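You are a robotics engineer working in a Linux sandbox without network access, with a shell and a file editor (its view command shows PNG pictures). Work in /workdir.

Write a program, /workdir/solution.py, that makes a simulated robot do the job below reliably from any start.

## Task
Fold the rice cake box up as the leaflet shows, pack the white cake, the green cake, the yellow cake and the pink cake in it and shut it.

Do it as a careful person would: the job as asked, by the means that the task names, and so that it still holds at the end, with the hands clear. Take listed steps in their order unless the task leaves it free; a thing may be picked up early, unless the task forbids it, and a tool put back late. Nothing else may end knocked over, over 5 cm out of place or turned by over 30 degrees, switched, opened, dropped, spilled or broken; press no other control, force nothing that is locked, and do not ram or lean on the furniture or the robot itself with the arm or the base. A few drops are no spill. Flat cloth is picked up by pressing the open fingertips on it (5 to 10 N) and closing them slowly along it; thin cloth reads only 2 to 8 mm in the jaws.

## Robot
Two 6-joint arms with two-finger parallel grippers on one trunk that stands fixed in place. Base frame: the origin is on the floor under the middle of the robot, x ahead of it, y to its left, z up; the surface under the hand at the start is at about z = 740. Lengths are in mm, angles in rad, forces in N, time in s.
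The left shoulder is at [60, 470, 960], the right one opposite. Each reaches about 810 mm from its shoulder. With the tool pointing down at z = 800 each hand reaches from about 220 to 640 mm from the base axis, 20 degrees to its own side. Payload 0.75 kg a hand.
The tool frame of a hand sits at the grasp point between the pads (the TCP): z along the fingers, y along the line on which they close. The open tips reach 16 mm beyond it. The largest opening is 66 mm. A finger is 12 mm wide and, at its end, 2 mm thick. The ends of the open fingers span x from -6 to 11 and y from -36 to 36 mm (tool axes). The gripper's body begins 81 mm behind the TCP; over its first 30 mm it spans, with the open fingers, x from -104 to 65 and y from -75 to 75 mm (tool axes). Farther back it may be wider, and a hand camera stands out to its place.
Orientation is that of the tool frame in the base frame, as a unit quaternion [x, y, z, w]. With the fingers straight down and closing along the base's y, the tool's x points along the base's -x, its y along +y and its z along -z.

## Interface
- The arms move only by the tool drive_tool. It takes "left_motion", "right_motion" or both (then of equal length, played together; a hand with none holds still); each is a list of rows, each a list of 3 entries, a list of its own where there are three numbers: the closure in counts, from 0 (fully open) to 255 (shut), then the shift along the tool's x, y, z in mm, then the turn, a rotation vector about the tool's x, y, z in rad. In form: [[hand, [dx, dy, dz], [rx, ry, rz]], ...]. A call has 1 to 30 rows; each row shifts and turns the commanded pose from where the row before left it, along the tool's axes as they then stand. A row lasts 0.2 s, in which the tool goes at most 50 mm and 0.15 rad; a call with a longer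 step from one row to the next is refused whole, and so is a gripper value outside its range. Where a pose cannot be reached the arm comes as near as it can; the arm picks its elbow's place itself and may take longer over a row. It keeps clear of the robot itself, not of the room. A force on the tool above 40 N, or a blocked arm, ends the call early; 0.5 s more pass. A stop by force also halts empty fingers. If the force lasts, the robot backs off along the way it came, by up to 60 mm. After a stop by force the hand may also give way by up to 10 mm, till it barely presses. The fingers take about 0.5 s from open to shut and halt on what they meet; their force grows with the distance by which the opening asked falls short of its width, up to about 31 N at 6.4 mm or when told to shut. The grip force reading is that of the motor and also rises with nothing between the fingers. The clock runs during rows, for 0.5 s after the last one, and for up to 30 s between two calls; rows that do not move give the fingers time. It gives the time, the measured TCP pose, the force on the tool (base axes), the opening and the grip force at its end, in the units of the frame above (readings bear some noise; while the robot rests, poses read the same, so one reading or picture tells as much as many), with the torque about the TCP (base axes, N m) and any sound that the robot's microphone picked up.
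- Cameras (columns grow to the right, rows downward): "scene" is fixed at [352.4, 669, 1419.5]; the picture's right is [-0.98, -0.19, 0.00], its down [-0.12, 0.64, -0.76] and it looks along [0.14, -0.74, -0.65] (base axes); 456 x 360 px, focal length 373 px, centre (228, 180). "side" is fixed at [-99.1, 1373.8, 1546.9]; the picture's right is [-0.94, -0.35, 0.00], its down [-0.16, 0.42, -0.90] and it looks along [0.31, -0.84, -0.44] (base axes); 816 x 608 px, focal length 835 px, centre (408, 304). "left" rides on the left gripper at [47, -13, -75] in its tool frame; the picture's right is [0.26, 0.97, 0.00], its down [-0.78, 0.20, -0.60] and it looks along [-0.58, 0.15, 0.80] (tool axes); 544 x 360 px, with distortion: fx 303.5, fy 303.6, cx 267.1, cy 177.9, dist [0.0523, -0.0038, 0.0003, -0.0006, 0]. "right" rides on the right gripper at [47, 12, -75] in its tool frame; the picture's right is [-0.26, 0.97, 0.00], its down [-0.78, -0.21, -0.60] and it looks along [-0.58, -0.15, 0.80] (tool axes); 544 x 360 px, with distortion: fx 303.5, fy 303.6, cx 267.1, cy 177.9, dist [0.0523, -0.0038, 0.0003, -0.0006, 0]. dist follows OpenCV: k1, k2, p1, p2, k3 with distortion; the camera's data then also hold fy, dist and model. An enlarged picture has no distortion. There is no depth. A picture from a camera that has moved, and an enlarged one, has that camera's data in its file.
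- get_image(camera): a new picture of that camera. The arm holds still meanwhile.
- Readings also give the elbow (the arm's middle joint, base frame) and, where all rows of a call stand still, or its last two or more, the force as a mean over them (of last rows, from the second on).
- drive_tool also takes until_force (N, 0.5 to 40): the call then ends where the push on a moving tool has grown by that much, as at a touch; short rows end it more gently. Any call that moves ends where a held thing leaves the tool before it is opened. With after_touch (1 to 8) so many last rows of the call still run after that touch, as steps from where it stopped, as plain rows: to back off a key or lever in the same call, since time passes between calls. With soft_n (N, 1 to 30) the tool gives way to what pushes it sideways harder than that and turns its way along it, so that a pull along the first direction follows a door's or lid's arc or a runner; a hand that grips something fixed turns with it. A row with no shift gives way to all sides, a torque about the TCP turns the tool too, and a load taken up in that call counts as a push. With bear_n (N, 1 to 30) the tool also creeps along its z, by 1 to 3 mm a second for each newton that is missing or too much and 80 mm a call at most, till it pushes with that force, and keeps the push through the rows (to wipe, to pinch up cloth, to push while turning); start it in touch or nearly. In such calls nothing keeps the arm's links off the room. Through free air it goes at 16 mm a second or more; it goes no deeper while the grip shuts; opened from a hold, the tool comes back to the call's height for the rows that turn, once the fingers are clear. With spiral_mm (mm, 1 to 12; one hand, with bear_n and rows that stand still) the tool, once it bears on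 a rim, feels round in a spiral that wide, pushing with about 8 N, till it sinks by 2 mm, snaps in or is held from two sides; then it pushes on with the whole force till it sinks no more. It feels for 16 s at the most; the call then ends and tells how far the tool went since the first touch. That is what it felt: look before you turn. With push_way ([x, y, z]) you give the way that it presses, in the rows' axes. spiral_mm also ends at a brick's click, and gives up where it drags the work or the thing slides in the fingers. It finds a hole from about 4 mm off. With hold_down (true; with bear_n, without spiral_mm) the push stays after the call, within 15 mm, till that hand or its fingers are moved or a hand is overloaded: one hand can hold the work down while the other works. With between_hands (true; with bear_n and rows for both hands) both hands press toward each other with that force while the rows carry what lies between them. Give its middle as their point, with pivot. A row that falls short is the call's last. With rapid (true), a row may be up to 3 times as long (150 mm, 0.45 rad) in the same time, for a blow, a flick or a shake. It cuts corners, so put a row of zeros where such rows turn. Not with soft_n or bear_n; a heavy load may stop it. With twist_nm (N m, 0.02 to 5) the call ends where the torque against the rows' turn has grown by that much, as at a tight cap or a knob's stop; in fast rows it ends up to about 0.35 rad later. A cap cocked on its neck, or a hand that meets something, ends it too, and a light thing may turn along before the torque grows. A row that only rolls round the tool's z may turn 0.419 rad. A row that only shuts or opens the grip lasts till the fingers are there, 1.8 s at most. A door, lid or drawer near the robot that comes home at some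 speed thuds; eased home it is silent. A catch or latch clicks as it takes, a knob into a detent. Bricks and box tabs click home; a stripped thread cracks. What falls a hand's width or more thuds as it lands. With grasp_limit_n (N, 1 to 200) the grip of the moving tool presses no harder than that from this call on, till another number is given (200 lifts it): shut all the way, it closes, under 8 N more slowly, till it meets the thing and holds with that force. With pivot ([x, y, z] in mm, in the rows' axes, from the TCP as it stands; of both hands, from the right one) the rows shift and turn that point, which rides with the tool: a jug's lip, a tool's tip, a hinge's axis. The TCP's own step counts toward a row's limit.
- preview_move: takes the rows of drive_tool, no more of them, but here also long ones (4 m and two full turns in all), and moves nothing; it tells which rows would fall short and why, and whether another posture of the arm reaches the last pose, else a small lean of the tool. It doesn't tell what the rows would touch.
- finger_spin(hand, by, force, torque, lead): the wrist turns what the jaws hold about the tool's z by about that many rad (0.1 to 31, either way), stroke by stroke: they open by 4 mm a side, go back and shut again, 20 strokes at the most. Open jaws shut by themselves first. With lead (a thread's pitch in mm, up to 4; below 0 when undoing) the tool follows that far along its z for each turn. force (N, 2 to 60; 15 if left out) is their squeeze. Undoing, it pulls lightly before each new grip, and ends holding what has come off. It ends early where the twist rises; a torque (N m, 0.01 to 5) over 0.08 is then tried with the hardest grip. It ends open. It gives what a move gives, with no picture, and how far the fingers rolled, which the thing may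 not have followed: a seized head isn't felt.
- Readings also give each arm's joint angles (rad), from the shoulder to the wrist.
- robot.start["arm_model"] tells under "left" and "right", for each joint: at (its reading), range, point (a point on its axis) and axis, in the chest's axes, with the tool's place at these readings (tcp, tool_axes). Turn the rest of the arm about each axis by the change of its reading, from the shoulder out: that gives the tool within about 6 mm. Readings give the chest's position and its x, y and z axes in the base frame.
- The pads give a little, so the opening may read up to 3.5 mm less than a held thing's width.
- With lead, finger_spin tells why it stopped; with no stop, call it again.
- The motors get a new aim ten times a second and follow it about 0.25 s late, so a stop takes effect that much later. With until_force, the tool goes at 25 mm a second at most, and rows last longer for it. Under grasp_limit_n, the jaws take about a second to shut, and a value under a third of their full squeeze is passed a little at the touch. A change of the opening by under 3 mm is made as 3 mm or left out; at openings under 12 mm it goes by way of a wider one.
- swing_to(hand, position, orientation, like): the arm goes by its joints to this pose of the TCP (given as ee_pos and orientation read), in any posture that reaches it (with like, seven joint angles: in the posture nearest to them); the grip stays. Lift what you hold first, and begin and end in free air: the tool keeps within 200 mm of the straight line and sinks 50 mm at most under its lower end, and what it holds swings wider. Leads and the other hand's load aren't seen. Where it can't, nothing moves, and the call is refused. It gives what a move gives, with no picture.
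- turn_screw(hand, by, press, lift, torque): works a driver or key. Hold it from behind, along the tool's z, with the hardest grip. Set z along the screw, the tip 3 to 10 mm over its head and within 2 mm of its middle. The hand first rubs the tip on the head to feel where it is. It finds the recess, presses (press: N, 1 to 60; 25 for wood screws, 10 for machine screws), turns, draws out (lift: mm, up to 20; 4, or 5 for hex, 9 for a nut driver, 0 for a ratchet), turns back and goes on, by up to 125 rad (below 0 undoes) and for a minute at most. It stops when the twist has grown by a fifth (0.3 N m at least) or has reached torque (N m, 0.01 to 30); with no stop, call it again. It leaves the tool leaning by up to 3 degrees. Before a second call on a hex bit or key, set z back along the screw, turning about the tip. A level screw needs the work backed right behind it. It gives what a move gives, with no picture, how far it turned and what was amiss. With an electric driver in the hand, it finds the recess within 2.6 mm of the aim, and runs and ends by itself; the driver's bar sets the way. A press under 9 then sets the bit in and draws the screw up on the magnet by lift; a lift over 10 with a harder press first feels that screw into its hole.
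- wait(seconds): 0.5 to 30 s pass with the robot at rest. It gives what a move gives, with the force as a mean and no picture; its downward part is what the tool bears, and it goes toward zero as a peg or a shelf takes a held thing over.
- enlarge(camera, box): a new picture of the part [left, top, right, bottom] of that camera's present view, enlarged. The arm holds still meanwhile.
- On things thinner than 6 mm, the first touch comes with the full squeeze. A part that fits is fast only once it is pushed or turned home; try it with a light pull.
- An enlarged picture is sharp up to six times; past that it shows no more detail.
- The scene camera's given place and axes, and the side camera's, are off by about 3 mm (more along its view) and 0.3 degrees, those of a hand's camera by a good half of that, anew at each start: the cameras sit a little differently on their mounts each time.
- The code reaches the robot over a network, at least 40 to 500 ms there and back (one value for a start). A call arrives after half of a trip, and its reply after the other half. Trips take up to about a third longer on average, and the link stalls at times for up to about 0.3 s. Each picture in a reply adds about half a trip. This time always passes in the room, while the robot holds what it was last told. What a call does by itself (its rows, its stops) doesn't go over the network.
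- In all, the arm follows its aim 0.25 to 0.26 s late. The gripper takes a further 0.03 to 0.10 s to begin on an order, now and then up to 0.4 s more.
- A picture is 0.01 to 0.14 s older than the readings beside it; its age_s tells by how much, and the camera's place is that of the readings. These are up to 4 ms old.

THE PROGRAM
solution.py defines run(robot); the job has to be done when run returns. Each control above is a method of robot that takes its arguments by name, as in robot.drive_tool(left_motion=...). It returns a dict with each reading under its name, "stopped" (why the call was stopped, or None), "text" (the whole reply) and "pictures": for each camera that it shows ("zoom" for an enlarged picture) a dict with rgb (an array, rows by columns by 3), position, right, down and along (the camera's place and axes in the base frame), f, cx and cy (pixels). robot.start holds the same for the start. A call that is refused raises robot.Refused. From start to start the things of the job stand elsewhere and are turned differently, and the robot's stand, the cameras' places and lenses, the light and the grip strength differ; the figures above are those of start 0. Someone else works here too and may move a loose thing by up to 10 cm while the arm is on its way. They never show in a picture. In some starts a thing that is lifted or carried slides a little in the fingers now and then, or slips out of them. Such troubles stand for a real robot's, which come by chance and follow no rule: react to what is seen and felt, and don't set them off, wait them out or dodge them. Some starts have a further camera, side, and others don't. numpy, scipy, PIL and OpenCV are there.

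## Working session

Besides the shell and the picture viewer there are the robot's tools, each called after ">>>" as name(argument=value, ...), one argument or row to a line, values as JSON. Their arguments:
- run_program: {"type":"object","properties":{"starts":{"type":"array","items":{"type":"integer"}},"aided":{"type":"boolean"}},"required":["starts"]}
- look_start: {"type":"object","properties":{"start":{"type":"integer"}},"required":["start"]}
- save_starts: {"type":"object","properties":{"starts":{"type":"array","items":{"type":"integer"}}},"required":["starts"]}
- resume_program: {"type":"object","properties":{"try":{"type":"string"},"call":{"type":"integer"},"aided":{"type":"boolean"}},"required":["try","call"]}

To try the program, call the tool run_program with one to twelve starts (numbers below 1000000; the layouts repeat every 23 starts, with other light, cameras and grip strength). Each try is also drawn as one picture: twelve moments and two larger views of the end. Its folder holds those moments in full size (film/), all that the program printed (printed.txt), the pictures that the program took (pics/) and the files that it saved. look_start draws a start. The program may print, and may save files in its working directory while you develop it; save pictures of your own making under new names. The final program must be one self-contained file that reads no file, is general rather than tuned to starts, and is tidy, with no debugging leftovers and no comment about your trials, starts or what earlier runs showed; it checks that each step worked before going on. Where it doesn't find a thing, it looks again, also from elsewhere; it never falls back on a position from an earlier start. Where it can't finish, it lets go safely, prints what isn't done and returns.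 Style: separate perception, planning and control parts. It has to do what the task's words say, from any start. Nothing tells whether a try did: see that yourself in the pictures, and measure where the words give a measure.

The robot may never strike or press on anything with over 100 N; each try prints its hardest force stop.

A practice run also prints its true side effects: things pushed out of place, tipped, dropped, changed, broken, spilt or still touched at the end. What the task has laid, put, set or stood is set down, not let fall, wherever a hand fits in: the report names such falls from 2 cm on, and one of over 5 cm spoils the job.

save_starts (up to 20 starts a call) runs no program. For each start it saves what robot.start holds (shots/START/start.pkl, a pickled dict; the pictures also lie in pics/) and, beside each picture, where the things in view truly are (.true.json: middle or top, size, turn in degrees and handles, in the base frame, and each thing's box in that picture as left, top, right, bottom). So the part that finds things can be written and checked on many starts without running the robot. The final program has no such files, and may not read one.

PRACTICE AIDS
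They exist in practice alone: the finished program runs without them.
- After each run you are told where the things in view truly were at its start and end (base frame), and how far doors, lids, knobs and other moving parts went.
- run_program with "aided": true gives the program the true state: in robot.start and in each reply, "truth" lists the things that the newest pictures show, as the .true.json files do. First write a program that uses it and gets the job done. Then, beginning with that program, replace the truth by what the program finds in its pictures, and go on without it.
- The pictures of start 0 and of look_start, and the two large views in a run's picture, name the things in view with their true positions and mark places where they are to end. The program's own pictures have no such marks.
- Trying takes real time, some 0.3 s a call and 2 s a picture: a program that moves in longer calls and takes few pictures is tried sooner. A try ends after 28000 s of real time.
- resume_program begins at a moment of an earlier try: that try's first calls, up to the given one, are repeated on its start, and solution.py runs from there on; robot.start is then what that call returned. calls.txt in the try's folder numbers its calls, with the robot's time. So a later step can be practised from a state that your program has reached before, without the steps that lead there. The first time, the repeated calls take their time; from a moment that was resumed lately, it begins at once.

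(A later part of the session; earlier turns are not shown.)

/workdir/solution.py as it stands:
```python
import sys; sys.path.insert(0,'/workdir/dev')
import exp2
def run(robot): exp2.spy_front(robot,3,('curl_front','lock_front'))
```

```bash
cd /workdir; cut -c1-170 runs/091_start99/log.txt | sed 's/\.0 / /g' | tail -n +12 | head -75
```

```text
493    [5, -2, 0] t17 F0.7 T0.2 I-0.1 feL75.8 feR80.5 sR80.9 [-140 -66 119] [-194 -68 82] gap 65.9 F [-2.7 -6.2 2.1]
494    [7, -2, 0] t19 F0.7 T0.2 I-0.1 feL75.8 feR80.5 sR80.9 [-132 -66 112] [-187 -66 76] gap 65.9 F [-4.4 -7 1.0]
494    [7, -2, 0] t19 F0.7 T0.2 I-0.1 feL75.8 feR80.5 sR80.9 [-117 -67 91] [-172 -67 55] gap 65.9 F [-5.5 -6.9 2.1]
495    [4, 0, 0] t13 F0.1 T0.2 I-0.1 feL75.8 feR80.5 sR80.9 [-107 -67 76] [-162 -66 39] gap 65.9 F [-3.9 -5.5 1.8]
495    [2, 0, 0] t7 F7.4 T4.8 I4 feL75.9 feR80.5 sR80.9 [-106 -67 76] [-161 -67 40] gap 65.9 F [-3.5 -5.6 0.5]
495    [2, -2, 0] t3 F13 T9.3 I7.9 feL76.4 feR80.5 sR80.9 [-106 -67 74] [-161 -67 38] gap 65.9 F [-4 -4.4 0.1]
496    [0, 0, 1] t2 F23.8 T14 I12.3 feL78 feR80.5 sR80.9 [-96 -67 82] [-149 -68 53] gap 60.1 F [-10.6 -12.4 1.4]
496    [2, -1, 3] t3 F44.2 T8.9 I7.6 feL86.8 feR80.5 sR80.9 [-82 -62 93] [-127 -62 71] gap 50 F [-9.3 -7.1 0.9]
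496    [2, -1, 3] t3 F59.8 T6.6 I5.2 feL87.9 feR82.2 sR80 [-65 -61 97] [-108 -61 78] gap 47.2 F [-9.8 -7.3 1.9]
496    [2, -1, 3] t3 F74.9 T5.9 I4.6 feL88.8 feR85.9 sR79.2 [-48 -59 103] [-91 -59 84] gap 47.2 F [-9.4 -6.6 2.1]
496    [2, -1, 3] t3 F88.4 T5.3 I4.2 feL89.5 feR89.2 sR79.2 [-32 -58 103] [-75 -58 84] gap 47.2 F [-10.7 -6.2 1.7]
496    [7, 1, 5] t3 F90.6 T9.9 I6.5 feL90.2 feR91.5 sR79.2 [-19.2 -60 103] [-63 -60 84] gap 47.5 F [-13.8 -8.6 4.0]
496    [16, 4, 10] t1 F90.9 T14.9 I10 feL98.3 feR92.6 sR79.2 [-1.1 -62 99] [-44 -62 79] gap 47.5 F [-13.6 -9.8 7.4]
496    [16, 4, 10] t1 F91.1 T40.9 I10.8 feL103.3 feR97.2 sR79.2 [5.6 -61 90] [-37 -62 71] gap 46.8 F [-10.2 -6.6 10.2]
497    [16, 3, 10] t1 F90.5 T34.7 I5 feL90 feR94.4 sR80.7 [-0.9 -64 90] [-44 -64 71] gap 47.2 F [8.3 5.3 -0.1]
497    [-1, -3, 3] t1 F80 T26.4 I2.7 feL88.9 feR87.4 sR80.7 [-38 -63 101] [-81 -63 83] gap 47.2 F [7.5 5.5 -3.9]
497    [-4, -3, 1] t1 F50.3 T21.5 I1.4 feL86.5 feR81.1 sR80.7 [-65 -63 130] [-108 -63 111] gap 47.2 F [6.5 5.4 -3.0]
507 look lrSCSI 820/1024,800/996,660/1042 [413 199 19.2] err[-4 -0 0.0] F=50(50) T=29(22) I=-7(1) sL=90(89) feL=72(86) sR=83
507 reach FrontCurl m=19 l+1+1 r+1+1
510 look lr 292/386 [412 198 19.2] err[-5 -1 0.0] T=29(22) I=-7(1) feL=72(86)
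513 gripped l A/B [3.6 84 25.4] [3.7 86 25.4] gap 1.8 F [2.1 -3 1.7] q [29, 25, 114, 3, 39, 53] 33.1
515    [-5, -3, 1] t0 F49.7 T21.4 I1.4 feL87.3 feR80.8 sR80.6 [-89 -141 130] [-133 -92 137] gap 65.9 F [-5.4 -5.5 1.7]
515    [-5, -3, 1] t0 F49.7 T21.4 I1.4 feL87.3 feR80.8 sR80.6 [-83 -124 135] [-137 -87 125] gap 65.9 F [-5.2 -5.9 0.3]
515    [-5, -3, 1] t0 F49.7 T21.4 I1.4 feL87.3 feR80.8 sR80.6 [-83 -107 139] [-140 -82 117] gap 65.9 F [-4.2 -6.7 0.6]
515    [-5, -3, 1] t0 F49.7 T21.4 I1.4 feL87.3 feR80.8 sR80.6 [-86 -85 140] [-144 -75 109] gap 65.9 F [-5.9 -6.8 1.3]
518 look rSC 384/472 [413 199 18.5] err[-3 0 -0.0] T=29(21) I=-6(1) feL=71(87)
519    [-4, -3, 1] t0 F49.7 T21.4 I1.4 feL87.3 feR80.8 sR80.6 [-89 -69 128] [-145 -69 92] gap 65.9 F [-0.1 1.4 1.8]
519    [-4, -3, 1] t0 F49.7 T21.4 I1.4 feL87.3 feR80.8 sR80.6 [-81 -68 103] [-137 -68 67] gap 65.9 F [0.6 0.9 2.2]
520    [-4, -4, 1] t0 F49.7 T21.4 I1.4 feL87.1 feR80.8 sR80.6 [-78 -69 86] [-133 -69 50] gap 65.9 F [-0.5 0.7 2.9]
521    [-4, -4, 1] t0 F57.4 T21.4 I1.4 feL87.6 feR81.5 sR80.2 [-72 -65 95] [-116 -65 75] gap 48.2 F [-7.8 -6.9 1.3]
521    [-4, -4, 1] t0 F71.5 T21.8 I1.4 feL88.5 feR85 sR79.1 [-57 -63 99] [-98 -63 81] gap 45.4 F [-8 -5.9 2.4]
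521    [-4, -4, 1] t0 F82.5 T23 I1.4 feL89.2 feR87.8 sR79.1 [-41 -60 102] [-83 -61 84] gap 45.4 F [-8.6 -5.8 2.6]
521    [-4, -4, 1] t0 F90.4 T27.4 I2.8 feL89.9 feR93.8 sR79.1 [-24.9 -59 106] [-66 -59 87] gap 45.4 F [-10.4 -5.8 3.1]
521    [-4, -4, 2] t0 F90.6 T39.8 I7.2 feL90.1 feR96.2 sR79.1 [-13.6 -57 103] [-55 -57 84] gap 45.4 F [-11.7 -5.5 2.8]
521    [-2, -3, 3] t0 F90.6 T47.3 I17.6 feL91 feR97.8 sR80.6 [-4.3 -55 95] [-46 -56 76] gap 45.4 F [-12.3 -7.3 6.0]
522    [-3, -4, 3] t0 F86.5 T75.4 I9.7 feL89.4 feR89.3 sR87.4 [-2.3 -66 84] [-44 -66 65] gap 45.4 F [8 5 -3.6]
522    [-3, -3, 3] t0 F64.6 T57.6 I6.9 feL88.1 feR84.9 sR83.1 [-36 -64 103] [-77 -64 84] gap 45 F [9.2 7.6 -3.0]
522    [-4, -4, 3] t0 F51.4 T46.5 I5.4 feL87.2 feR81.8 sR83 [-65 -65 125] [-106 -66 107] gap 45 F [4.9 4.4 -3.3]
532 look lrSCSI 804/936,683/968,648/1012 [414 199 20.3] err[-3 1 0.0] T=48(46) I=4(5) feL=72(87)
532 route [414 199 20.3] -> [400 157 20.3] 4 1s
532 reach Slide m=22 l+1+1
535 look lr 296/328 [413 198 20.3] err[-4 0 0.0] feL=72(87) beR=86(87)
538 gripped l A/B [3.6 85 25.7] [3.6 86 25.7] gap 1.8 F [1 -1.8 1.5] q [30, 24, 115, 2, 39, 54] 33.2
544 look lr 296/330 [407 166 20.2] err[-4 -0 0.0] T=50(46) feL=72(86)
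544 route [407 166 20.2] -> [407 149 17.8] 4 7s
544 reach Slide m=22 l+1+1
548 look lr 332/391 [407 165 20.1] err[-4 -1 0.0] feL=72(86)
551 gripped l A/B [4 88 25.2] [4 90 25.2] gap 1.8 F [-1 0.5 2.4] q [34, 26, 112, 3, 40, 59] 32.7
557 look lr 338/388 [409 148 17.3] err[-5 -1 -1.0] feL=72(87)
557 reach FrontTuck m=21 l+1+1 r+1+1
560 look lr 340/389 [409 148 17.3] err[-5 -1 -1.0] feL=72(87)
563 gripped l A/B [5.8 86 27.4] [5.8 88 27.4] gap 1.8 F [0.8 -1.5 4.5] q [35, 28, 108, 2, 43, 58] 34.0
565    [-23, -48, -1] t0 F50.7 T46.4 I5.3 feL87.2 feR81.4 sR82.7 [-131 -100 133] [-144 -80 143] gap 25.9 F [-4.1 -4.7 1.9]
565    [-23, -48, -1] t0 F50.7 T46.4 I5.3 feL87.2 feR81.4 sR82.7 [-126 -90 130] [-146 -73 133] gap 25.9 F [-3.9 -3.5 0.6]
565    [-23, -48, -1] t0 F50.7 T46.4 I5.3 feL87.2 feR81.4 sR82.7 [-123 -79 131] [-146 -67 128] gap 25.9 F [-4.5 -4.7 1.5]
565    [-23, -48, -1] t0 F50.7 T46.4 I5.3 feL87.2 feR81.4 sR82.7 [-128 -64 127] [-152 -57 120] gap 25.9 F [-4.5 -5.5 1.1]
565    [-23, -48, -1] t0 F50.7 T46.4 I5.3 feL87.2 feR81.4 sR82.7 [-142 -43 118] [-166 -44 108] gap 25.9 F [-3.6 -5.7 1.1]
568 look rSC 328/380 [409 150 17.2] err[-4 -0 0.0] feL=72(87)
569    [-23, -48, -1] t0 F54.7 T48.3 I5.4 feL87.4 feR82.1 sR82.2 [-104 -44 76] [-143 -44 60] gap 42.1 F [-6 -6 1.3]
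569    [-23, -48, -1] t0 F73.7 T50.4 I5.4 feL88.6 feR86 sR80.7 [-79 -43 78] [-128 -42 55] gap 54 F [-6.3 -5.1 2.9]
569    [-23, -48, 0] t0 F86.6 T55.3 I6.2 feL89.4 feR93.8 sR81 [-55 -42 76] [-109 -42 51] gap 59.8 F [-7.9 -7 1.3]
569    [-23, -48, 0] t0 F89.9 T73 I10.3 feL89.6 feR99.3 sR85.9 [-37 -41 62] [-92 -42 38] gap 59.8 F [-6.9 -5.3 3.5]
570    [-22, -49, 0] t0 F90.5 T97.2 I17.3 feL90 feR93.5 sR90.5 [-36 -41 38] [-84 -41 25.9] gap 48.6 F [-7 -5 5.7]
571    [-21, -48, 0] t0 F90.4 T97.1 I52.8 feL89.9 feR90.6 sR90.4 [-47 -47 15.0] [-79 -47 14.6] gap 32.4 F [-8.8 -5.9 4.0]
572 STOP stopped in row 2 (right hand): the held thing left the tool; the commanded pose is now the measured one [[-1.0, -1.0, 2.0], [-6.0, -8.0, 1.0]]
572    [-21, -47, -1] t0 F89.4 T97 I60.9 feL89.6 feR89.6 sR90 [-54 -47 12.9] [-81 -47 12.9] gap 27 F [5.9 4.1 -0.6]
574    [-20, -45, 0] t0 F89.9 T69.9 I110.2 feL89.6 feR89.6 sR88.3 [-69 -47 14.0] [-78 -46 13.0] gap 9 F [10.8 7.1 -3.1]
575    [-19, -45, 0] t0 F89.9 T76.3 I104.1 feL89.6 feR89.6 sR88.6 [-68 -47 14.0] [-77 -47 14.0] gap 8.3 F [-10.6 -8 2.6]
576    [-19, -46, 0] t0 F89.7 T76.3 I104 feL89.6 feR89.6 sR88.7 [-69 -47 12.0] [-78 -47 11.4] gap 8.6 F [9.5 6.7 -3.0]
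577   >> heard: click, click
577    [-19, -45, 0] t1 F89.7 T80.2 I100.3 feL89.6 feR89.6 sR88.7 [-69 -47 13.3] [-77 -47 13.3] gap 8.3 F [-9.8 -8.5 4.3]
589 look lrSCSI 770/860 [413 154 18.1] err[-3 -0 0.0] F=89(90) T=81(80) I=99(99) feL=89(90) sR=90(89) feR=90(90)
```

```bash
cd /workdir; ls; cat dev/build.sh; cat stub.sh; wc src/*.py dev/program.py
```

```text
dev
e.sh
ex.sh
pics
runs
shots
solution.py
src
src_ctx10
src_ctx11
src_ctx12
src_ctx13
src_ctx14
src_ctx9
start0
stub.sh
t
#!/bin/bash
cd /workdir; cat src/p[1-9]_*.py > dev/program.py
#!/bin/bash
# usage: stub.sh "until=5, stage='...'"
cd /workdir; dev/build.sh
cat > solution.py <<EOT
import sys; sys.path.insert(0,'/workdir/dev')
import harness
def run(robot): harness.run(robot, $1)
EOT
   324   1711  13000 src/p1_model.py
   495   3047  26010 src/p2_perception.py
   647   4193  32541 src/p3_planning.py
   298   1616  14034 src/p4_control.py
   606   2943  29587 src/p5_job.py
  2370  13510 115172 dev/program.py
  4740  27020 230344 total
```

```bash
cd /workdir; cat src/p5_job.py
```

```text
# ======================================================================================
# The job
# ======================================================================================

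class Workplace:
    """Both hands and all cameras at the table: looking, getting to the work, and making room for it."""

    LOOKOUTS = {"left": vec(290, 430, TABLE + 330), "right": vec(290, -260, TABLE + 330)}

    def __init__(self, robot):
        self.link = Link(robot)
        chest = np.array(robot.start["chest position"])
        self.tracker = Tracker({name: Arm(robot.start["arm_model"][name], chest) for name in HANDS})
        self.eyes, self.room = Eyes(self.link, self.tracker), Room()
        self.planner = Planner(self.tracker, self.room)
        self.hands = {name: Hand(name, self.link, self.tracker) for name in HANDS}
        self.agenda = []

    @property
    def angles(self):
        return self.tracker.angles

    def travel(self, hand, aim, T=np.eye(4), posture=Posture(1, 1), laden=False):
        """Takes the hand through free air to an aim in the frame T."""
        hand.frame, hand.flip = T, posture.flip
        goal = hand.readings(aim, posture.bend)
        if goal[4] * hand.servo.q[4] < 0:
            self.pass_to(hand, self.aloft(hand, hand.servo.q), aim.gap, laden)
            hand.swing(self.aloft(hand, goal))
        self.pass_to(hand, goal, aim.gap, laden)

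    def aloft(self, hand, q):
        """The same posture with the shoulder raised till the hand is well above the box."""
        q = q.copy()
        while self.tracker.tool(hand.name, q)[2, 3] < TABLE + 225:
            q[1] -= 0.03
        return q

    def pass_to(self, hand, q, gap, laden):
        """A free move to these joint readings. Where the arm falls short on the way, it goes on from there."""
        for _ in range(3):
            aims = [hand.in_work(tool, gap) for tool in self.planner.passage(hand.name, hand.servo.q, q, laden)]
            with suppress(OutOfReach):
                return hand.go(*aims, step=45, spin=0.14, ramp=10, learn=0.6, laden=laden)

    def view(self, hand, eye, target):
        """Points the hand's camera from eye at target, unless it does so already."""
        aim, tool = viewpoint(self.eyes.mounts[hand.name], eye, target), hand.tool
        if np.linalg.norm(tool[:3, 3] - tool_of(aim)[:3, 3]) > 35 or np.linalg.norm(rotvec_of(aim.R.T @ tool[:3, :3])) > 0.25:
            self.travel(hand, aim)

    def park(self, *names, spot=None):
        """Takes these hands out of the way, to where they watch the box or this spot on it."""
        target = edge_points(self.tracker.frames).mean(axis=0) if spot is None else apply(self.tracker.box, spot)
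        for name in names:
            self.view(self.hands[name], self.LOOKOUTS[name], target)

    def look(self, guesses=({},), cameras=HANDS):
        """Finds the box without moving the hands; tells whether that worked."""
        self.tracker.loosen(4, 1.5)
        pictures = self.eyes.pictures(cameras)
        if self.eyes.track(pictures, guesses):
            return True
        pictures += self.eyes.pictures([name for name in (*HANDS, *self.eyes.fixed) if name not in cameras], 450)
        place = place_of(self.tracker.box)
        return self.eyes.search(pictures, place, 140, place[2] + np.arange(-60, 61, 4), guesses)

    def see(self, guesses=({},), cameras=HANDS):
        """Finds the box, from elsewhere if need be."""
        if self.look(guesses, cameras):
            return
        for shift in (vec(0, 0, 0), vec(110, 0, 30)):
            for name, hand in self.hands.items():
                self.view(hand, self.LOOKOUTS[name] + shift, apply(self.tracker.box, 50 * U))
            if self.look(guesses):
                return
        raise Failure("the box cannot be found")

    def reach_for(self, plan, names):
        """Brings these hands to the start of the plan and looks; tells whether the box is as planned."""
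        self.park(*[name for name in HANDS if name not in names])
        for name in names:
            self.travel(self.hands[name], plan.way.keys[name][0], self.tracker.box, plan.postures[name])
        self.see(cameras=HANDS if len(names) == 1 else (*HANDS, "scene"))
        for name in names:
            hand, start = self.hands[name], plan.way.keys[name][0]
            hand.frame = self.tracker.box
            if np.linalg.norm(hand.aim.tip - start.tip) > 18 or np.linalg.norm(rotvec_of(start.R.T @ hand.aim.R)) > 0.15:
                return False
        return True

    def approach(self, task, names=None):
        """Gets to the start of a task; gives the plan, fitted to the panels as they were last seen."""
        for _ in range(4):
            plan = self.make_room(task)
            if self.reach_for(plan, names or list(plan.way.keys)):
                return plan._replace(way=task(self.angles)[plan.index])
        raise Failure("the box does not stay in its place")

    def make_room(self, task):
        """Moves the box if the task cannot be done where it is; gives the plan for the task."""
        for needed, fineness in ((Planner.ENOUGH, 1), (4.5, 2.5), (3, 1), (1.5, 2.5), (0, 2.5)):
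            ways = task(self.angles)
            plan = self.planner.choose(ways, self.tracker.box)
            if min(plan.margin, *self.planner.leeway(self.tracker.box[None])) >= needed:
                return plan
            route = self.planner.route([ways] + [later(TYPICAL) for later in self.agenda], fineness)
            while len(route) > 1:
                route = self.slide(route)
        plan = self.planner.choose(task(self.angles), self.tracker.box)
        if plan.margin < -5:
            raise Failure("there is no place within reach to work on the box")
        return plan

    def moves(self, route):
        return inverse(self.tracker.box) @ on_table(*route[1:].T)

    def slide(self, route):
        """Moves the box along as much of the route as one grip allows; gives the rest of the route."""
        for count in range(len(route), 1, -1):
            plan = self.planner.choose(Slide.ways(self.moves(route[:count]), self.angles), self.tracker.box)
            if plan.margin > (6 if count > 2 else -5):
                break
        else:
            return []
        name, = plan.way.keys
        if not self.reach_for(plan, [name]):
            return []
        hand, way = self.hands[name], Slide(name, plan.way.wall, self.angles, self.moves(route[:count]))
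        path = [aim._replace(gap=0.0 if way.wall else OPEN) for aim in way.keys[name][2:-1]]
        if way.wall:
            hand.pinch(way.way_in)
            hold = inverse(hand.tool) @ self.tracker.box
            hand.go(*path[1:], step=15, spin=0.08, hold=1)
        else:
            hand.go(way.way_in[1], learn=0.8)
            hand.go(path[0], step=4)
            hold = inverse(hand.tool) @ self.tracker.box
            hand.drag(path)
        self.tracker.assume_place(place_of(hand.tool @ hold), 6, 4)
        hand.go(hand.in_work(hand.tool, hand.servo.gap))
        hand.release(distance=80 - hand.aim.tip[2])
        self.see()
        astray = np.abs(place_of(inverse(on_table(*route[count - 1])) @ self.tracker.box)) > (20, 20, 10)
        return [] if astray.any() else route[count - 1:]

    def free_hands(self):
        """After a stop: opens the hands and draws them back."""
        for hand in self.hands.values():
            if hand.tool[2, 3] < TABLE + 220:
                with suppress(Stopped):
                    hand.release(min(OPEN, hand.gap + 14), 20)
                    hand.go(shifted(backed(hand.aim, 25), 35 * UP))


class Job(Workplace):
    """The steps of the job. Each does its work again until the cameras show it done."""

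    def __init__(self, robot):
        super().__init__(robot)
        self.cakes, self.packed, self.stops = {}, {}, 0

    def steps(self):
        """What is to be done, each with its method and the task that needs room."""
        def panel(name, **rests):
            return f"raising the {name}", partial(self.raise_panel, name, **rests), partial(Straddle.ways, name)

        def start(spot, enough):
            return f"prying up the {spot}", partial(self.start_panel, spot, enough), partial(Straddle.ways, spot)

        def ear(name, wanted):
            return f"folding in the {name}", partial(self.fold_ear, name, wanted), partial(EarRoll.ways, name)

        return [
            ("finding the blank", self.survey, None),
            *[step for side in HANDS for step in (start(f"{side} back ear", 12), start(f"{side} back ear's root", 6),
                                                  panel(f"{side} side", wanted=81, enough=72, fold=160))],
            *[ear(f"{side} {end} ear", wanted) for end, wanted in (("front", 77), ("back", 86)) for side in HANDS],
            ("raising the front wall", self.curl_front, FrontCurl.ways),
            ("locking the inner wall", self.lock_front, FrontTuck.ways),
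            ("lifting the lid off the table", partial(self.crease_back, 66, 7), TipBack.ways),
            *[panel(f"{side} wing", wanted=86, enough=82, fold=169) for side in HANDS],
            panel("flap", wanted=60, enough=52, fold=135),
            ("creasing the back wall", partial(self.crease_back, 97, 20), TipBack.ways),
            *[(f"packing the {name} cake", partial(self.pack, name), partial(self.placings, name, slot))
              for name, slot in zip(CAKES, SLOTS)],
            ("shutting the lid", self.shut, Closing.ways),
        ]

    def carry_out(self, step):
        """Does a step, and starts it over once if it fails; gives what went wrong in the end, or None."""
        for _ in range(2):
            try:
                return step()
            except (Failure, Stopped) as trouble:
                reason = str(trouble)
                self.free_hands()
        return reason

    def persist(self, attempt, done, tries, guesses=lambda: ({},)):
        """Makes attempts until done() holds; tells whether it does in the end."""
        self.stops = 0
        for count in range(tries):
            if done():
                return True
            try:
                attempt(count)
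            except Stopped:
                self.stops += 1
                self.free_hands()
                self.tracker.loosen(10, 5)
                self.see(guesses())
        return done()

    # ---- finding things ----------------------------------------------------------------

    def survey(self):
        """Finds the blank, the arms' errors, the cakes and the obstacles."""
        eyes, everywhere = self.eyes, (vec(400, 100), 270, np.arange(-180, 180, 5))
        pictures = list(eyes.fixed.values())
        if not eyes.search(pictures, *everywhere):
            for name, hand in self.hands.items():
                self.view(hand, self.LOOKOUTS[name], vec(400, 100, TABLE))
            if not eyes.search([eyes.picture(name) for name in (*HANDS, *eyes.fixed)], *everywhere):
                raise Failure("the blank cannot be found")
        self.park(*HANDS)
        for name, hand in self.hands.items():
            for aim in [None] + self.planner.tour(name, eyes.mounts[name], hand.servo.q, 4):
                if aim:
                    with suppress(Stopped):
                        self.travel(hand, aim)
                views = eyes.pictures([name, "scene"])
                pictures.append(views[0])
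                if not eyes.track(views):
                    self.see()
            self.park(name)
        pictures += self.survey_cakes(pictures)
        self.room.carve(eyes.views(pictures), self.tracker.frames, list(self.cakes.values()))

    def survey_cakes(self, pictures):
        """Notes where the cakes are; gives the further pictures that this took."""
        def on_board(x, y):
            return TABLE + BOARD_THICKNESS

        finds = [self.eyes.find_cake(name, pictures, vec(430, 0), 450, on_board) for name in ("yellow", "green")]
        centre = np.mean([cake[:2] for cake in finds if cake] or [(430, -200)], axis=0)
        closer = [self.view_from_above(centre, turned) for turned in (-35, 35)]
        finds = {name: self.eyes.find_cake(name, closer, centre, 200, on_board) for name in CAKES}
        self.cakes = {name: cake for name, cake in finds.items() if cake}
        return closer

    def view_from_above(self, place, turned=0.0):
        """A picture of this place by the right hand's camera."""
        aim = self.planner.view_from_above("right", self.eyes.mounts["right"], vec(*place[:2], TABLE), turned)
        self.travel(self.hands["right"], aim)
        return self.eyes.picture("right")

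    def in_box_frame(self, x, y):
        return apply(inverse(self.tracker.box), (x, y, TABLE))[:2]

    def inside(self, x, y):
        return np.all(np.abs(self.in_box_frame(x, y)) < (75, 80))

    def floor_at(self, x, y):
        return TABLE + (CARD if self.inside(x, y) else BOARD_THICKNESS if self.room.raised(x, y) else 0)

    def find_cake(self, name):
        """Looks for the cake where it was last seen, then farther and from elsewhere."""
        last = vec(*self.cakes[name][:2]) if name in self.cakes else vec(430, -150)
        cake = self.eyes.find_cake(name, [self.view_from_above(last)], last, 140, self.floor_at)
        for place in (last, self.tracker.box[:2, 3], vec(400, -250)):
            if cake is None:
                pictures = [self.view_from_above(place, 30), *map(self.eyes.picture, ("left", *self.eyes.fixed))]
                cake = self.eyes.find_cake(name, pictures, place, 330, self.floor_at)
        if cake is None:
            raise Failure(f"the {name} cake cannot be found")
        self.cakes[name] = cake

    # ---- folding -----------------------------------------------------------------------

    def rests(self, name, *rests):
        """Guesses at a panel's angle; a side that has been folded far may have bent its ears."""
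        ears = {ear: (min(self.angles[ear], 0), 14) for ear in HINGES if PANELS[ear].parent == name}
        return [{name: (rest, 7), **(ears if rest > 60 else {})} for rest in rests]

    def stroke(self, spot, fold=0.0):
        """Pries the panel up at this spot if it lies on the table, else folds it as far as that."""
        way = self.approach(partial(Straddle.ways, spot)).way
        stroke = Stroke(self.hands[next(iter(way.keys))], way, 4.0 * self.stops)
        stroke.seat()
        rest = max(way.angle, spring_back(stroke.fold(fold) if fold and not way.flat else stroke.pry()))
        stroke.leave()
        self.tracker.loosen(8, 3)
        halfway = [(rest + way.angle) / 2] if rest > way.angle + 25 else []
        self.see(self.rests(way.crease.panel, rest, *halfway, way.angle))

    def start_panel(self, spot, enough):
        name = CREASES[spot].panel
        self.persist(lambda count: self.stroke(spot), lambda: self.angles[name] >= enough, 4,
                     lambda: self.rests(name, self.angles[name], 20))

    def raise_panel(self, name, wanted, enough, fold):
        """Folds a side, a wing or the flap beyond upright till it rests at the wanted angle."""
        def attempt(count):
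            self.stroke(name, fold)

        def guesses():
            return self.rests(name, self.angles[name], 25, 50, 75)

        self.persist(attempt, lambda: self.angles[name] >= enough, 9, guesses)
        self.persist(attempt, lambda: not enough <= self.angles[name] < wanted, 2, guesses)
        if self.angles[name] < enough:
            raise Failure(f"the {name} does not stay up")

    def roll_ear(self, name):
        way = self.approach(partial(EarRoll.ways, name)).way
        hand = self.hands[next(iter(way.keys))]
        hand.pinch([way.aim(way.angle, 36.0, 28), way.aim(way.angle, 36.0)])
        hand.go(*map(way.rolling, np.linspace(way.angle, way.FOLD, 22)[1:]), spin=0.149, hold=1)
        hand.go(*map(way.rolling, np.linspace(way.FOLD, 92, 9)[1:]), spin=0.149)
        hand.release(30.0, 48)
        self.tracker.loosen(15, 8)
        self.see([{name: (angle, 8)} for angle in (84, 55, way.angle)])

    def fold_ear(self, name, wanted):
        """Rolls an ear in till it rests at the wanted angle. A back ear that stands out would jam the back wall."""
        def guesses():
            return [{name: (angle, 10)} for angle in (self.angles[name], 25, 55, 80)]

        self.persist(lambda count: self.roll_ear(name), lambda: self.angles[name] >= wanted, 4, guesses)
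        if self.angles[name] < 70:
            raise Failure(f"the {name} does not stay in")

    def work_on_front(self, task, work, guesses):
        """Holds the box in the left hand while the right does its work."""
        left, right = self.hands.values()
        plan, wall = self.approach(task, ["left"]), self.angles["left side"]
        left.pinch(plan.way.way_in)
        left.go(plan.way.hold(0))
        self.tracker.assume_angle("left side", 90, 2)
        self.travel(right, plan.way.keys["right"][0], left.frame, plan.postures["right"])
        self.look(cameras=("right", "scene"))
        right.frame = self.tracker.box
        work(plan.way)
        left.release()
        self.tracker.assume_angle("left side", max(wall, 84), 4)
        self.park(*HANDS, spot=vec(-90, 0, 30))
        self.see(guesses(), (*HANDS, *self.eyes.fixed))

    @staticmethod
    def front_rests(*names):
        """Guesses at the front panels' angles. Once they are home, they hold the sides and front ears square."""
        def guess(spread, *angles):
            return {hinge: (angle, spread) for hinge, angle in zip(("front", "top", "inner"), angles)}

        square = {hinge: (89.5, 1) for hinge in HINGES if hinge.endswith(("side", "front ear"))}
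        rests = {"flat": guess(5, 3, 0, 0), "raised": guess(5, 47, 3, 2), "curled": guess(6, 48, 42, 4),
                 "loose": guess(9, 54, 55, 33), "home": {**guess(3, 90, 80, 99), **square}}
        return [rests[name] for name in names]

    def curl_front(self):
        """Rolls the front wall up, and the panels on it over, till the inner wall stays upright or beyond."""
        left, right = self.hands.values()

        def curl(way):
            left.go(way.hold(way.tilt), spin=0.05, hold=1)
            right.go(*way.hooking, step=10, learn=0.5)
            left.go(way.hold(0), way.bracing(), spin=0.04, hold=1)
            right.go(*way.curling, step=9)
            right.go(*way.leaving, step=20)

        guesses = partial(self.front_rests, "curled", "raised", "flat")
        if not self.persist(lambda count: self.work_on_front(FrontCurl.ways, curl, guesses),
                            lambda: front_edge(self.angles)[0] > -130, 4, guesses):
            raise Failure("the front wall does not stay up")

    def lock_front(self):
        """Tucks the inner wall in over the ears, and clicks its tabs into their slots."""
        right, clicks = self.hands["right"], self.link.clicks

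        def tuck(way):
            right.go(*way.entering[:2], learn=0.8)
            right.go(*way.entering[2:], step=10)
            right.go(*[way.tucking(*stage) for stage in ((195, 17, 3), (210, 12, 6), (220, 8, 6))], step=5, hold=1)
            right.go(*[way.tucking(*stage) for stage in ((230, 4, 5), (240, 0, 5), (248, 0, 4))], step=4, hold=1)
            right.ask(0.0)
            right.go(way.clamp(0, 2), hold=1, grasp_limit_n=FULL_SQUEEZE)
            for lean, press in ((-3, 6), (-5, 9), (-7, 10)):
                right.go(way.clamp(8), spin=0.05, hold=1)
                right.go(way.clamp(lean, press), spin=0.05, hold=1)
                if clicked():
                    break
            right.release(40.0, 70)

        def clicked():
            return self.link.clicks >= clicks + 2

        def guesses():
            return self.front_rests("home") if clicked() else self.front_rests("home", "loose", "curled", "raised")

        def attempt(count):
            self.curl_front()
            self.work_on_front(FrontTuck.ways, tuck, guesses)

        self.persist(attempt, lambda: clicked() and front_is_up(self.angles), 5, guesses)
        if not front_is_up(self.angles):
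            raise Failure("the inner wall does not click in")
        self.tracker.make_fast(*self.front_rests("home"))

    def crease_back(self, tip, enough):
        """Tips the box back by this angle or more, till the back wall rests at an angle that is enough."""
        def guesses():
            return [{"back": (back, 6), "lid": (1, 3)} for back in (1.5 * enough, 0.3 * enough, 2.4 * enough)]

        def attempt(count):
            for side in HANDS * (count > 0):
                self.roll_ear(f"{side} back ear")
            way = self.approach(TipBack.ways).way
            hand, angles = self.hands[next(iter(way.keys))], np.linspace(0, min(tip + 8 * count, 97), 15)
            hand.pinch(way.way_in)
            hand.go(*[way.aim(angle, np.interp(angle, (25, 70), (1, 4))) for angle in angles[1:]], hold=2)
            hand.go(*[way.aim(angle, angle / 25) for angle in angles[-2::-1]], spin=0.149, hold=1)
            hand.release()
            self.tracker.loosen(8, 3)
            self.park(hand.name)
            self.see(guesses(), (*HANDS, *self.eyes.fixed))

        if not self.persist(attempt, lambda: self.angles["back"] >= enough, 4, guesses):
            raise Failure("the back wall does not take a crease")

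    # ---- packing -----------------------------------------------------------------------

    def pack(self, name):
        def attempt(count):
            self.park("left")
            self.see()
            self.find_cake(name)
            if self.note_packed(name, 12 + 3 * count):
                return
            picks = self.picks(name)
            if not picks:
                if not self.note_packed(name, np.inf):
                    raise Failure(f"the {name} cake is out of reach")
                return
            slot = free_slot(list(self.packed.values()))
            way = self.make_room(partial(Place.ways, slot, picks)).way
            self.park(*[hand for hand in HANDS if hand != way.pick.hand])
            if self.pick_up(name, way.pick, trusting=count >= 2):
                try:
                    self.set_down(name, way)
                finally:
                    self.put_back(name, way.pick)
                self.note_packed(name, 12)

        if not self.persist(attempt, lambda: name in self.packed, 7):
            raise Failure(f"the {name} cake does not get into the box")
        self.room.measure(self.loose_cakes())

    def loose_cakes(self, but=None):
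        return [cake for name, cake in self.cakes.items() if name != but and name not in self.packed]

    def note_packed(self, name, astray):
        """Counts the cake as packed if it lies in the box, no farther than this from an empty slot."""
        place = self.in_box_frame(*self.cakes[name][:2])
        slot, taken = nearest_slot(place), map(nearest_slot, self.packed.values())
        near = np.abs(place - SLOTS[slot]).max() < astray and (slot not in taken or np.isinf(astray))
        if near and self.inside(*self.cakes[name][:2]):
            self.packed[name] = place
        return name in self.packed

    def placings(self, name, slot, angles):
        """The ways to set the cake into the slot, as far as can be told in advance."""
        picks = self.picks(name) if name in self.cakes else []
        return Place.ways(slot, picks or [Pick("right", 0, 13)], angles)

    def picks(self, name):
        """The good ways to take the cake, one for each hand and each lean of it."""
        others = [Cake(*apply(self.tracker.box, (*place, 0))[:2], 0, TABLE, 1) for place in self.packed.values()]
        self.room.measure(self.loose_cakes(but=name) + others, face_points(self.tracker.frames))
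        plans = [self.planner.choose([Pick(hand, yaw, pitch) for yaw in (0, 90, 180, 270)], self.cakes[name].frame)
                 for hand in HANDS for pitch in Pick.PITCHES]
        self.room.measure(self.loose_cakes())
        needed = np.clip(max(plan.margin for plan in plans) - 2, -7, Planner.ENOUGH)
        return [plan.way for plan in plans if plan.margin >= needed]

    def pick_up(self, name, way, trusting):
        """Takes the cake after a close look at it; tells whether the hand has got it.

        Glare can spoil the close look. If trusting, the look taken just before it will then do.
        """
        hand, cake = self.hands[way.hand], self.cakes[name]
        over, grip, lifted = way.keys[way.hand]
        self.travel(hand, over, cake.frame)
        seen = self.eyes.find_cake(name, [self.eyes.picture(way.hand)], cake, 40, self.floor_at)
        seen = seen or (cake if trusting else None)
        if seen is None or np.hypot(seen.x - cake.x, seen.y - cake.y) > 20:
            return False
        self.cakes[name] = seen._replace(yaw=cake.yaw + (seen.yaw - cake.yaw + 45) % 90 - 45)
        hand.frame = self.cakes[name].frame
        hand.go(backed(grip, 32), learn=0.8)
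        hand.go(grip, step=12, learn=0.6)
        if not hand.closes_on(CAKE_SIZE[0]):
            hand.release(OPEN, 70)
            return False
        hand.go(lifted._replace(gap=0.0), step=20, laden=True)
        return True

    def set_down(self, name, way):
        """Sets the held cake into its slot, if that is still within reach."""
        hand = self.hands[way.pick.hand]
        for _ in range(3):
            self.travel(hand, way.aim(66), self.tracker.box, laden=True)
            if not self.look() or self.planner.choose([way], self.tracker.box).margin < -5:
                return
            hand.frame = self.tracker.box
            if np.linalg.norm(hand.aim.tip - way.aim(66).tip) < 12:
                hand.go(way.aim(52), way.aim(40), step=15, learn=0.8, laden=True)
                hand.go(way.aim(12), step=10, learn=0.6, laden=True)
                hand.lay_down(way.aim(1))
                self.look()
                slot = apply(self.tracker.box, (*way.slot, 0))
                seen = self.eyes.find_cake(name, self.eyes.pictures(HANDS), slot, 40, self.floor_at)
                self.cakes[name] = seen or self.cakes[name]
                return

    def put_back(self, name, way):
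        """Sets the cake down where it was taken from, if the hand still holds it."""
        hand = self.hands[way.hand]
        _, grip, lifted = (aim._replace(gap=0.0) for aim in way.keys[way.hand])
        if hand.servo.gap == 0 and hand.closes_on(CAKE_SIZE[0]):
            self.travel(hand, lifted, self.cakes[name].frame, laden=True)
            hand.lay_down(grip)

    # ---- shutting ----------------------------------------------------------------------

    def shut(self):
        def attempt(count):
            way = self.approach(Closing.ways).way
            try:
                if not flap_is_in(self.angles):
                    self.fold_lid(way)
                    self.tuck_flap(way)
                self.press_lid(way)
            except Stopped:
                self.free_hands()
            self.tracker.loosen(10, 5)
            self.park(*HANDS)
            self.see(guesses(), (*HANDS, "scene"))

        def guesses():
            return self.lid_rests((88, 93, 88), (86, 79, 89), (72, 62, 70), (52, 47, 60), (50, 20, 66), (30, 4, 66))

        def done():
            return flap_is_in(self.angles) and self.angles["back"] + self.angles["lid"] > 173

        if not self.persist(attempt, done, 5, guesses):
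            raise Failure("the lid does not stay shut")

    @staticmethod
    def lid_rests(*stages):
        return [{"back": (back, 2 + (90 - back) / 4), "lid": (lid, 2 + (90 - back) / 4), "flap": (flap, 2 + (90 - back) / 4)}
                for back, lid, flap in stages]

    def fold_lid(self, way):
        left, right = self.hands.values()
        drive({left: way.behind[1:], right: way.stopping[1:2]}, learn=0.8, grasp_limit_n=FULL_SQUEEZE)
        right.go(way.stopping[2], step=10, learn=0.5)
        left.go(*way.raising, step=16)
        left.go(*way.folding, way.backing(1), step=8, hold=1)
        if self.look([{"back": (90, 2), "lid": (lid, 5), "flap": (self.angles["flap"], 5)} for lid in (60, 50)],
                     (*HANDS, "scene")):
            left.frame = right.frame = self.tracker.box
        if self.angles["back"] + self.angles["lid"] < 138:
            raise Stopped("the lid jams")

    def tuck_flap(self, way):
        """The flap is springy, so the left hand pushes against the right all the while."""
        left, right = self.hands.values()
        *near, touch = way.at_flap(self.angles)
        right.go(*near, step=20, learn=0.6)
        right.go(touch, step=6)
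        drive({left: [way.backing(push) for push in (1.5, 2.5, 3, 3)], right: way.tucking}, step=5, hold=1)
        drive({left: [way.backing(push) for push in (2, 1, 1)], right: way.freeing}, step=5)

    def press_lid(self, way):
        left, right = self.hands.values()
        if right.aim.tip[0] < -100:
            right.go(way.pressing[0], learn=0.6)
        right.go(*way.pressing[1:], step=6, hold=2)
        left.go(*way.away, step=15)
        right.go(right.aim._replace(load=pressing(4)), hold=2)
        right.release(OPEN, 100)


def run(robot):
    job = Job(robot)
    steps = job.steps()
    for number, (_, step, _) in enumerate(steps):
        job.agenda = [task for _, _, task in steps[number:] if task]
        trouble = job.carry_out(step)
        if trouble is not None:
            print(f"Given up: {trouble}. Not done: {', '.join(what for what, _, _ in steps[number:])}.")
            return
    print("The box is folded, packed and shut.")
```

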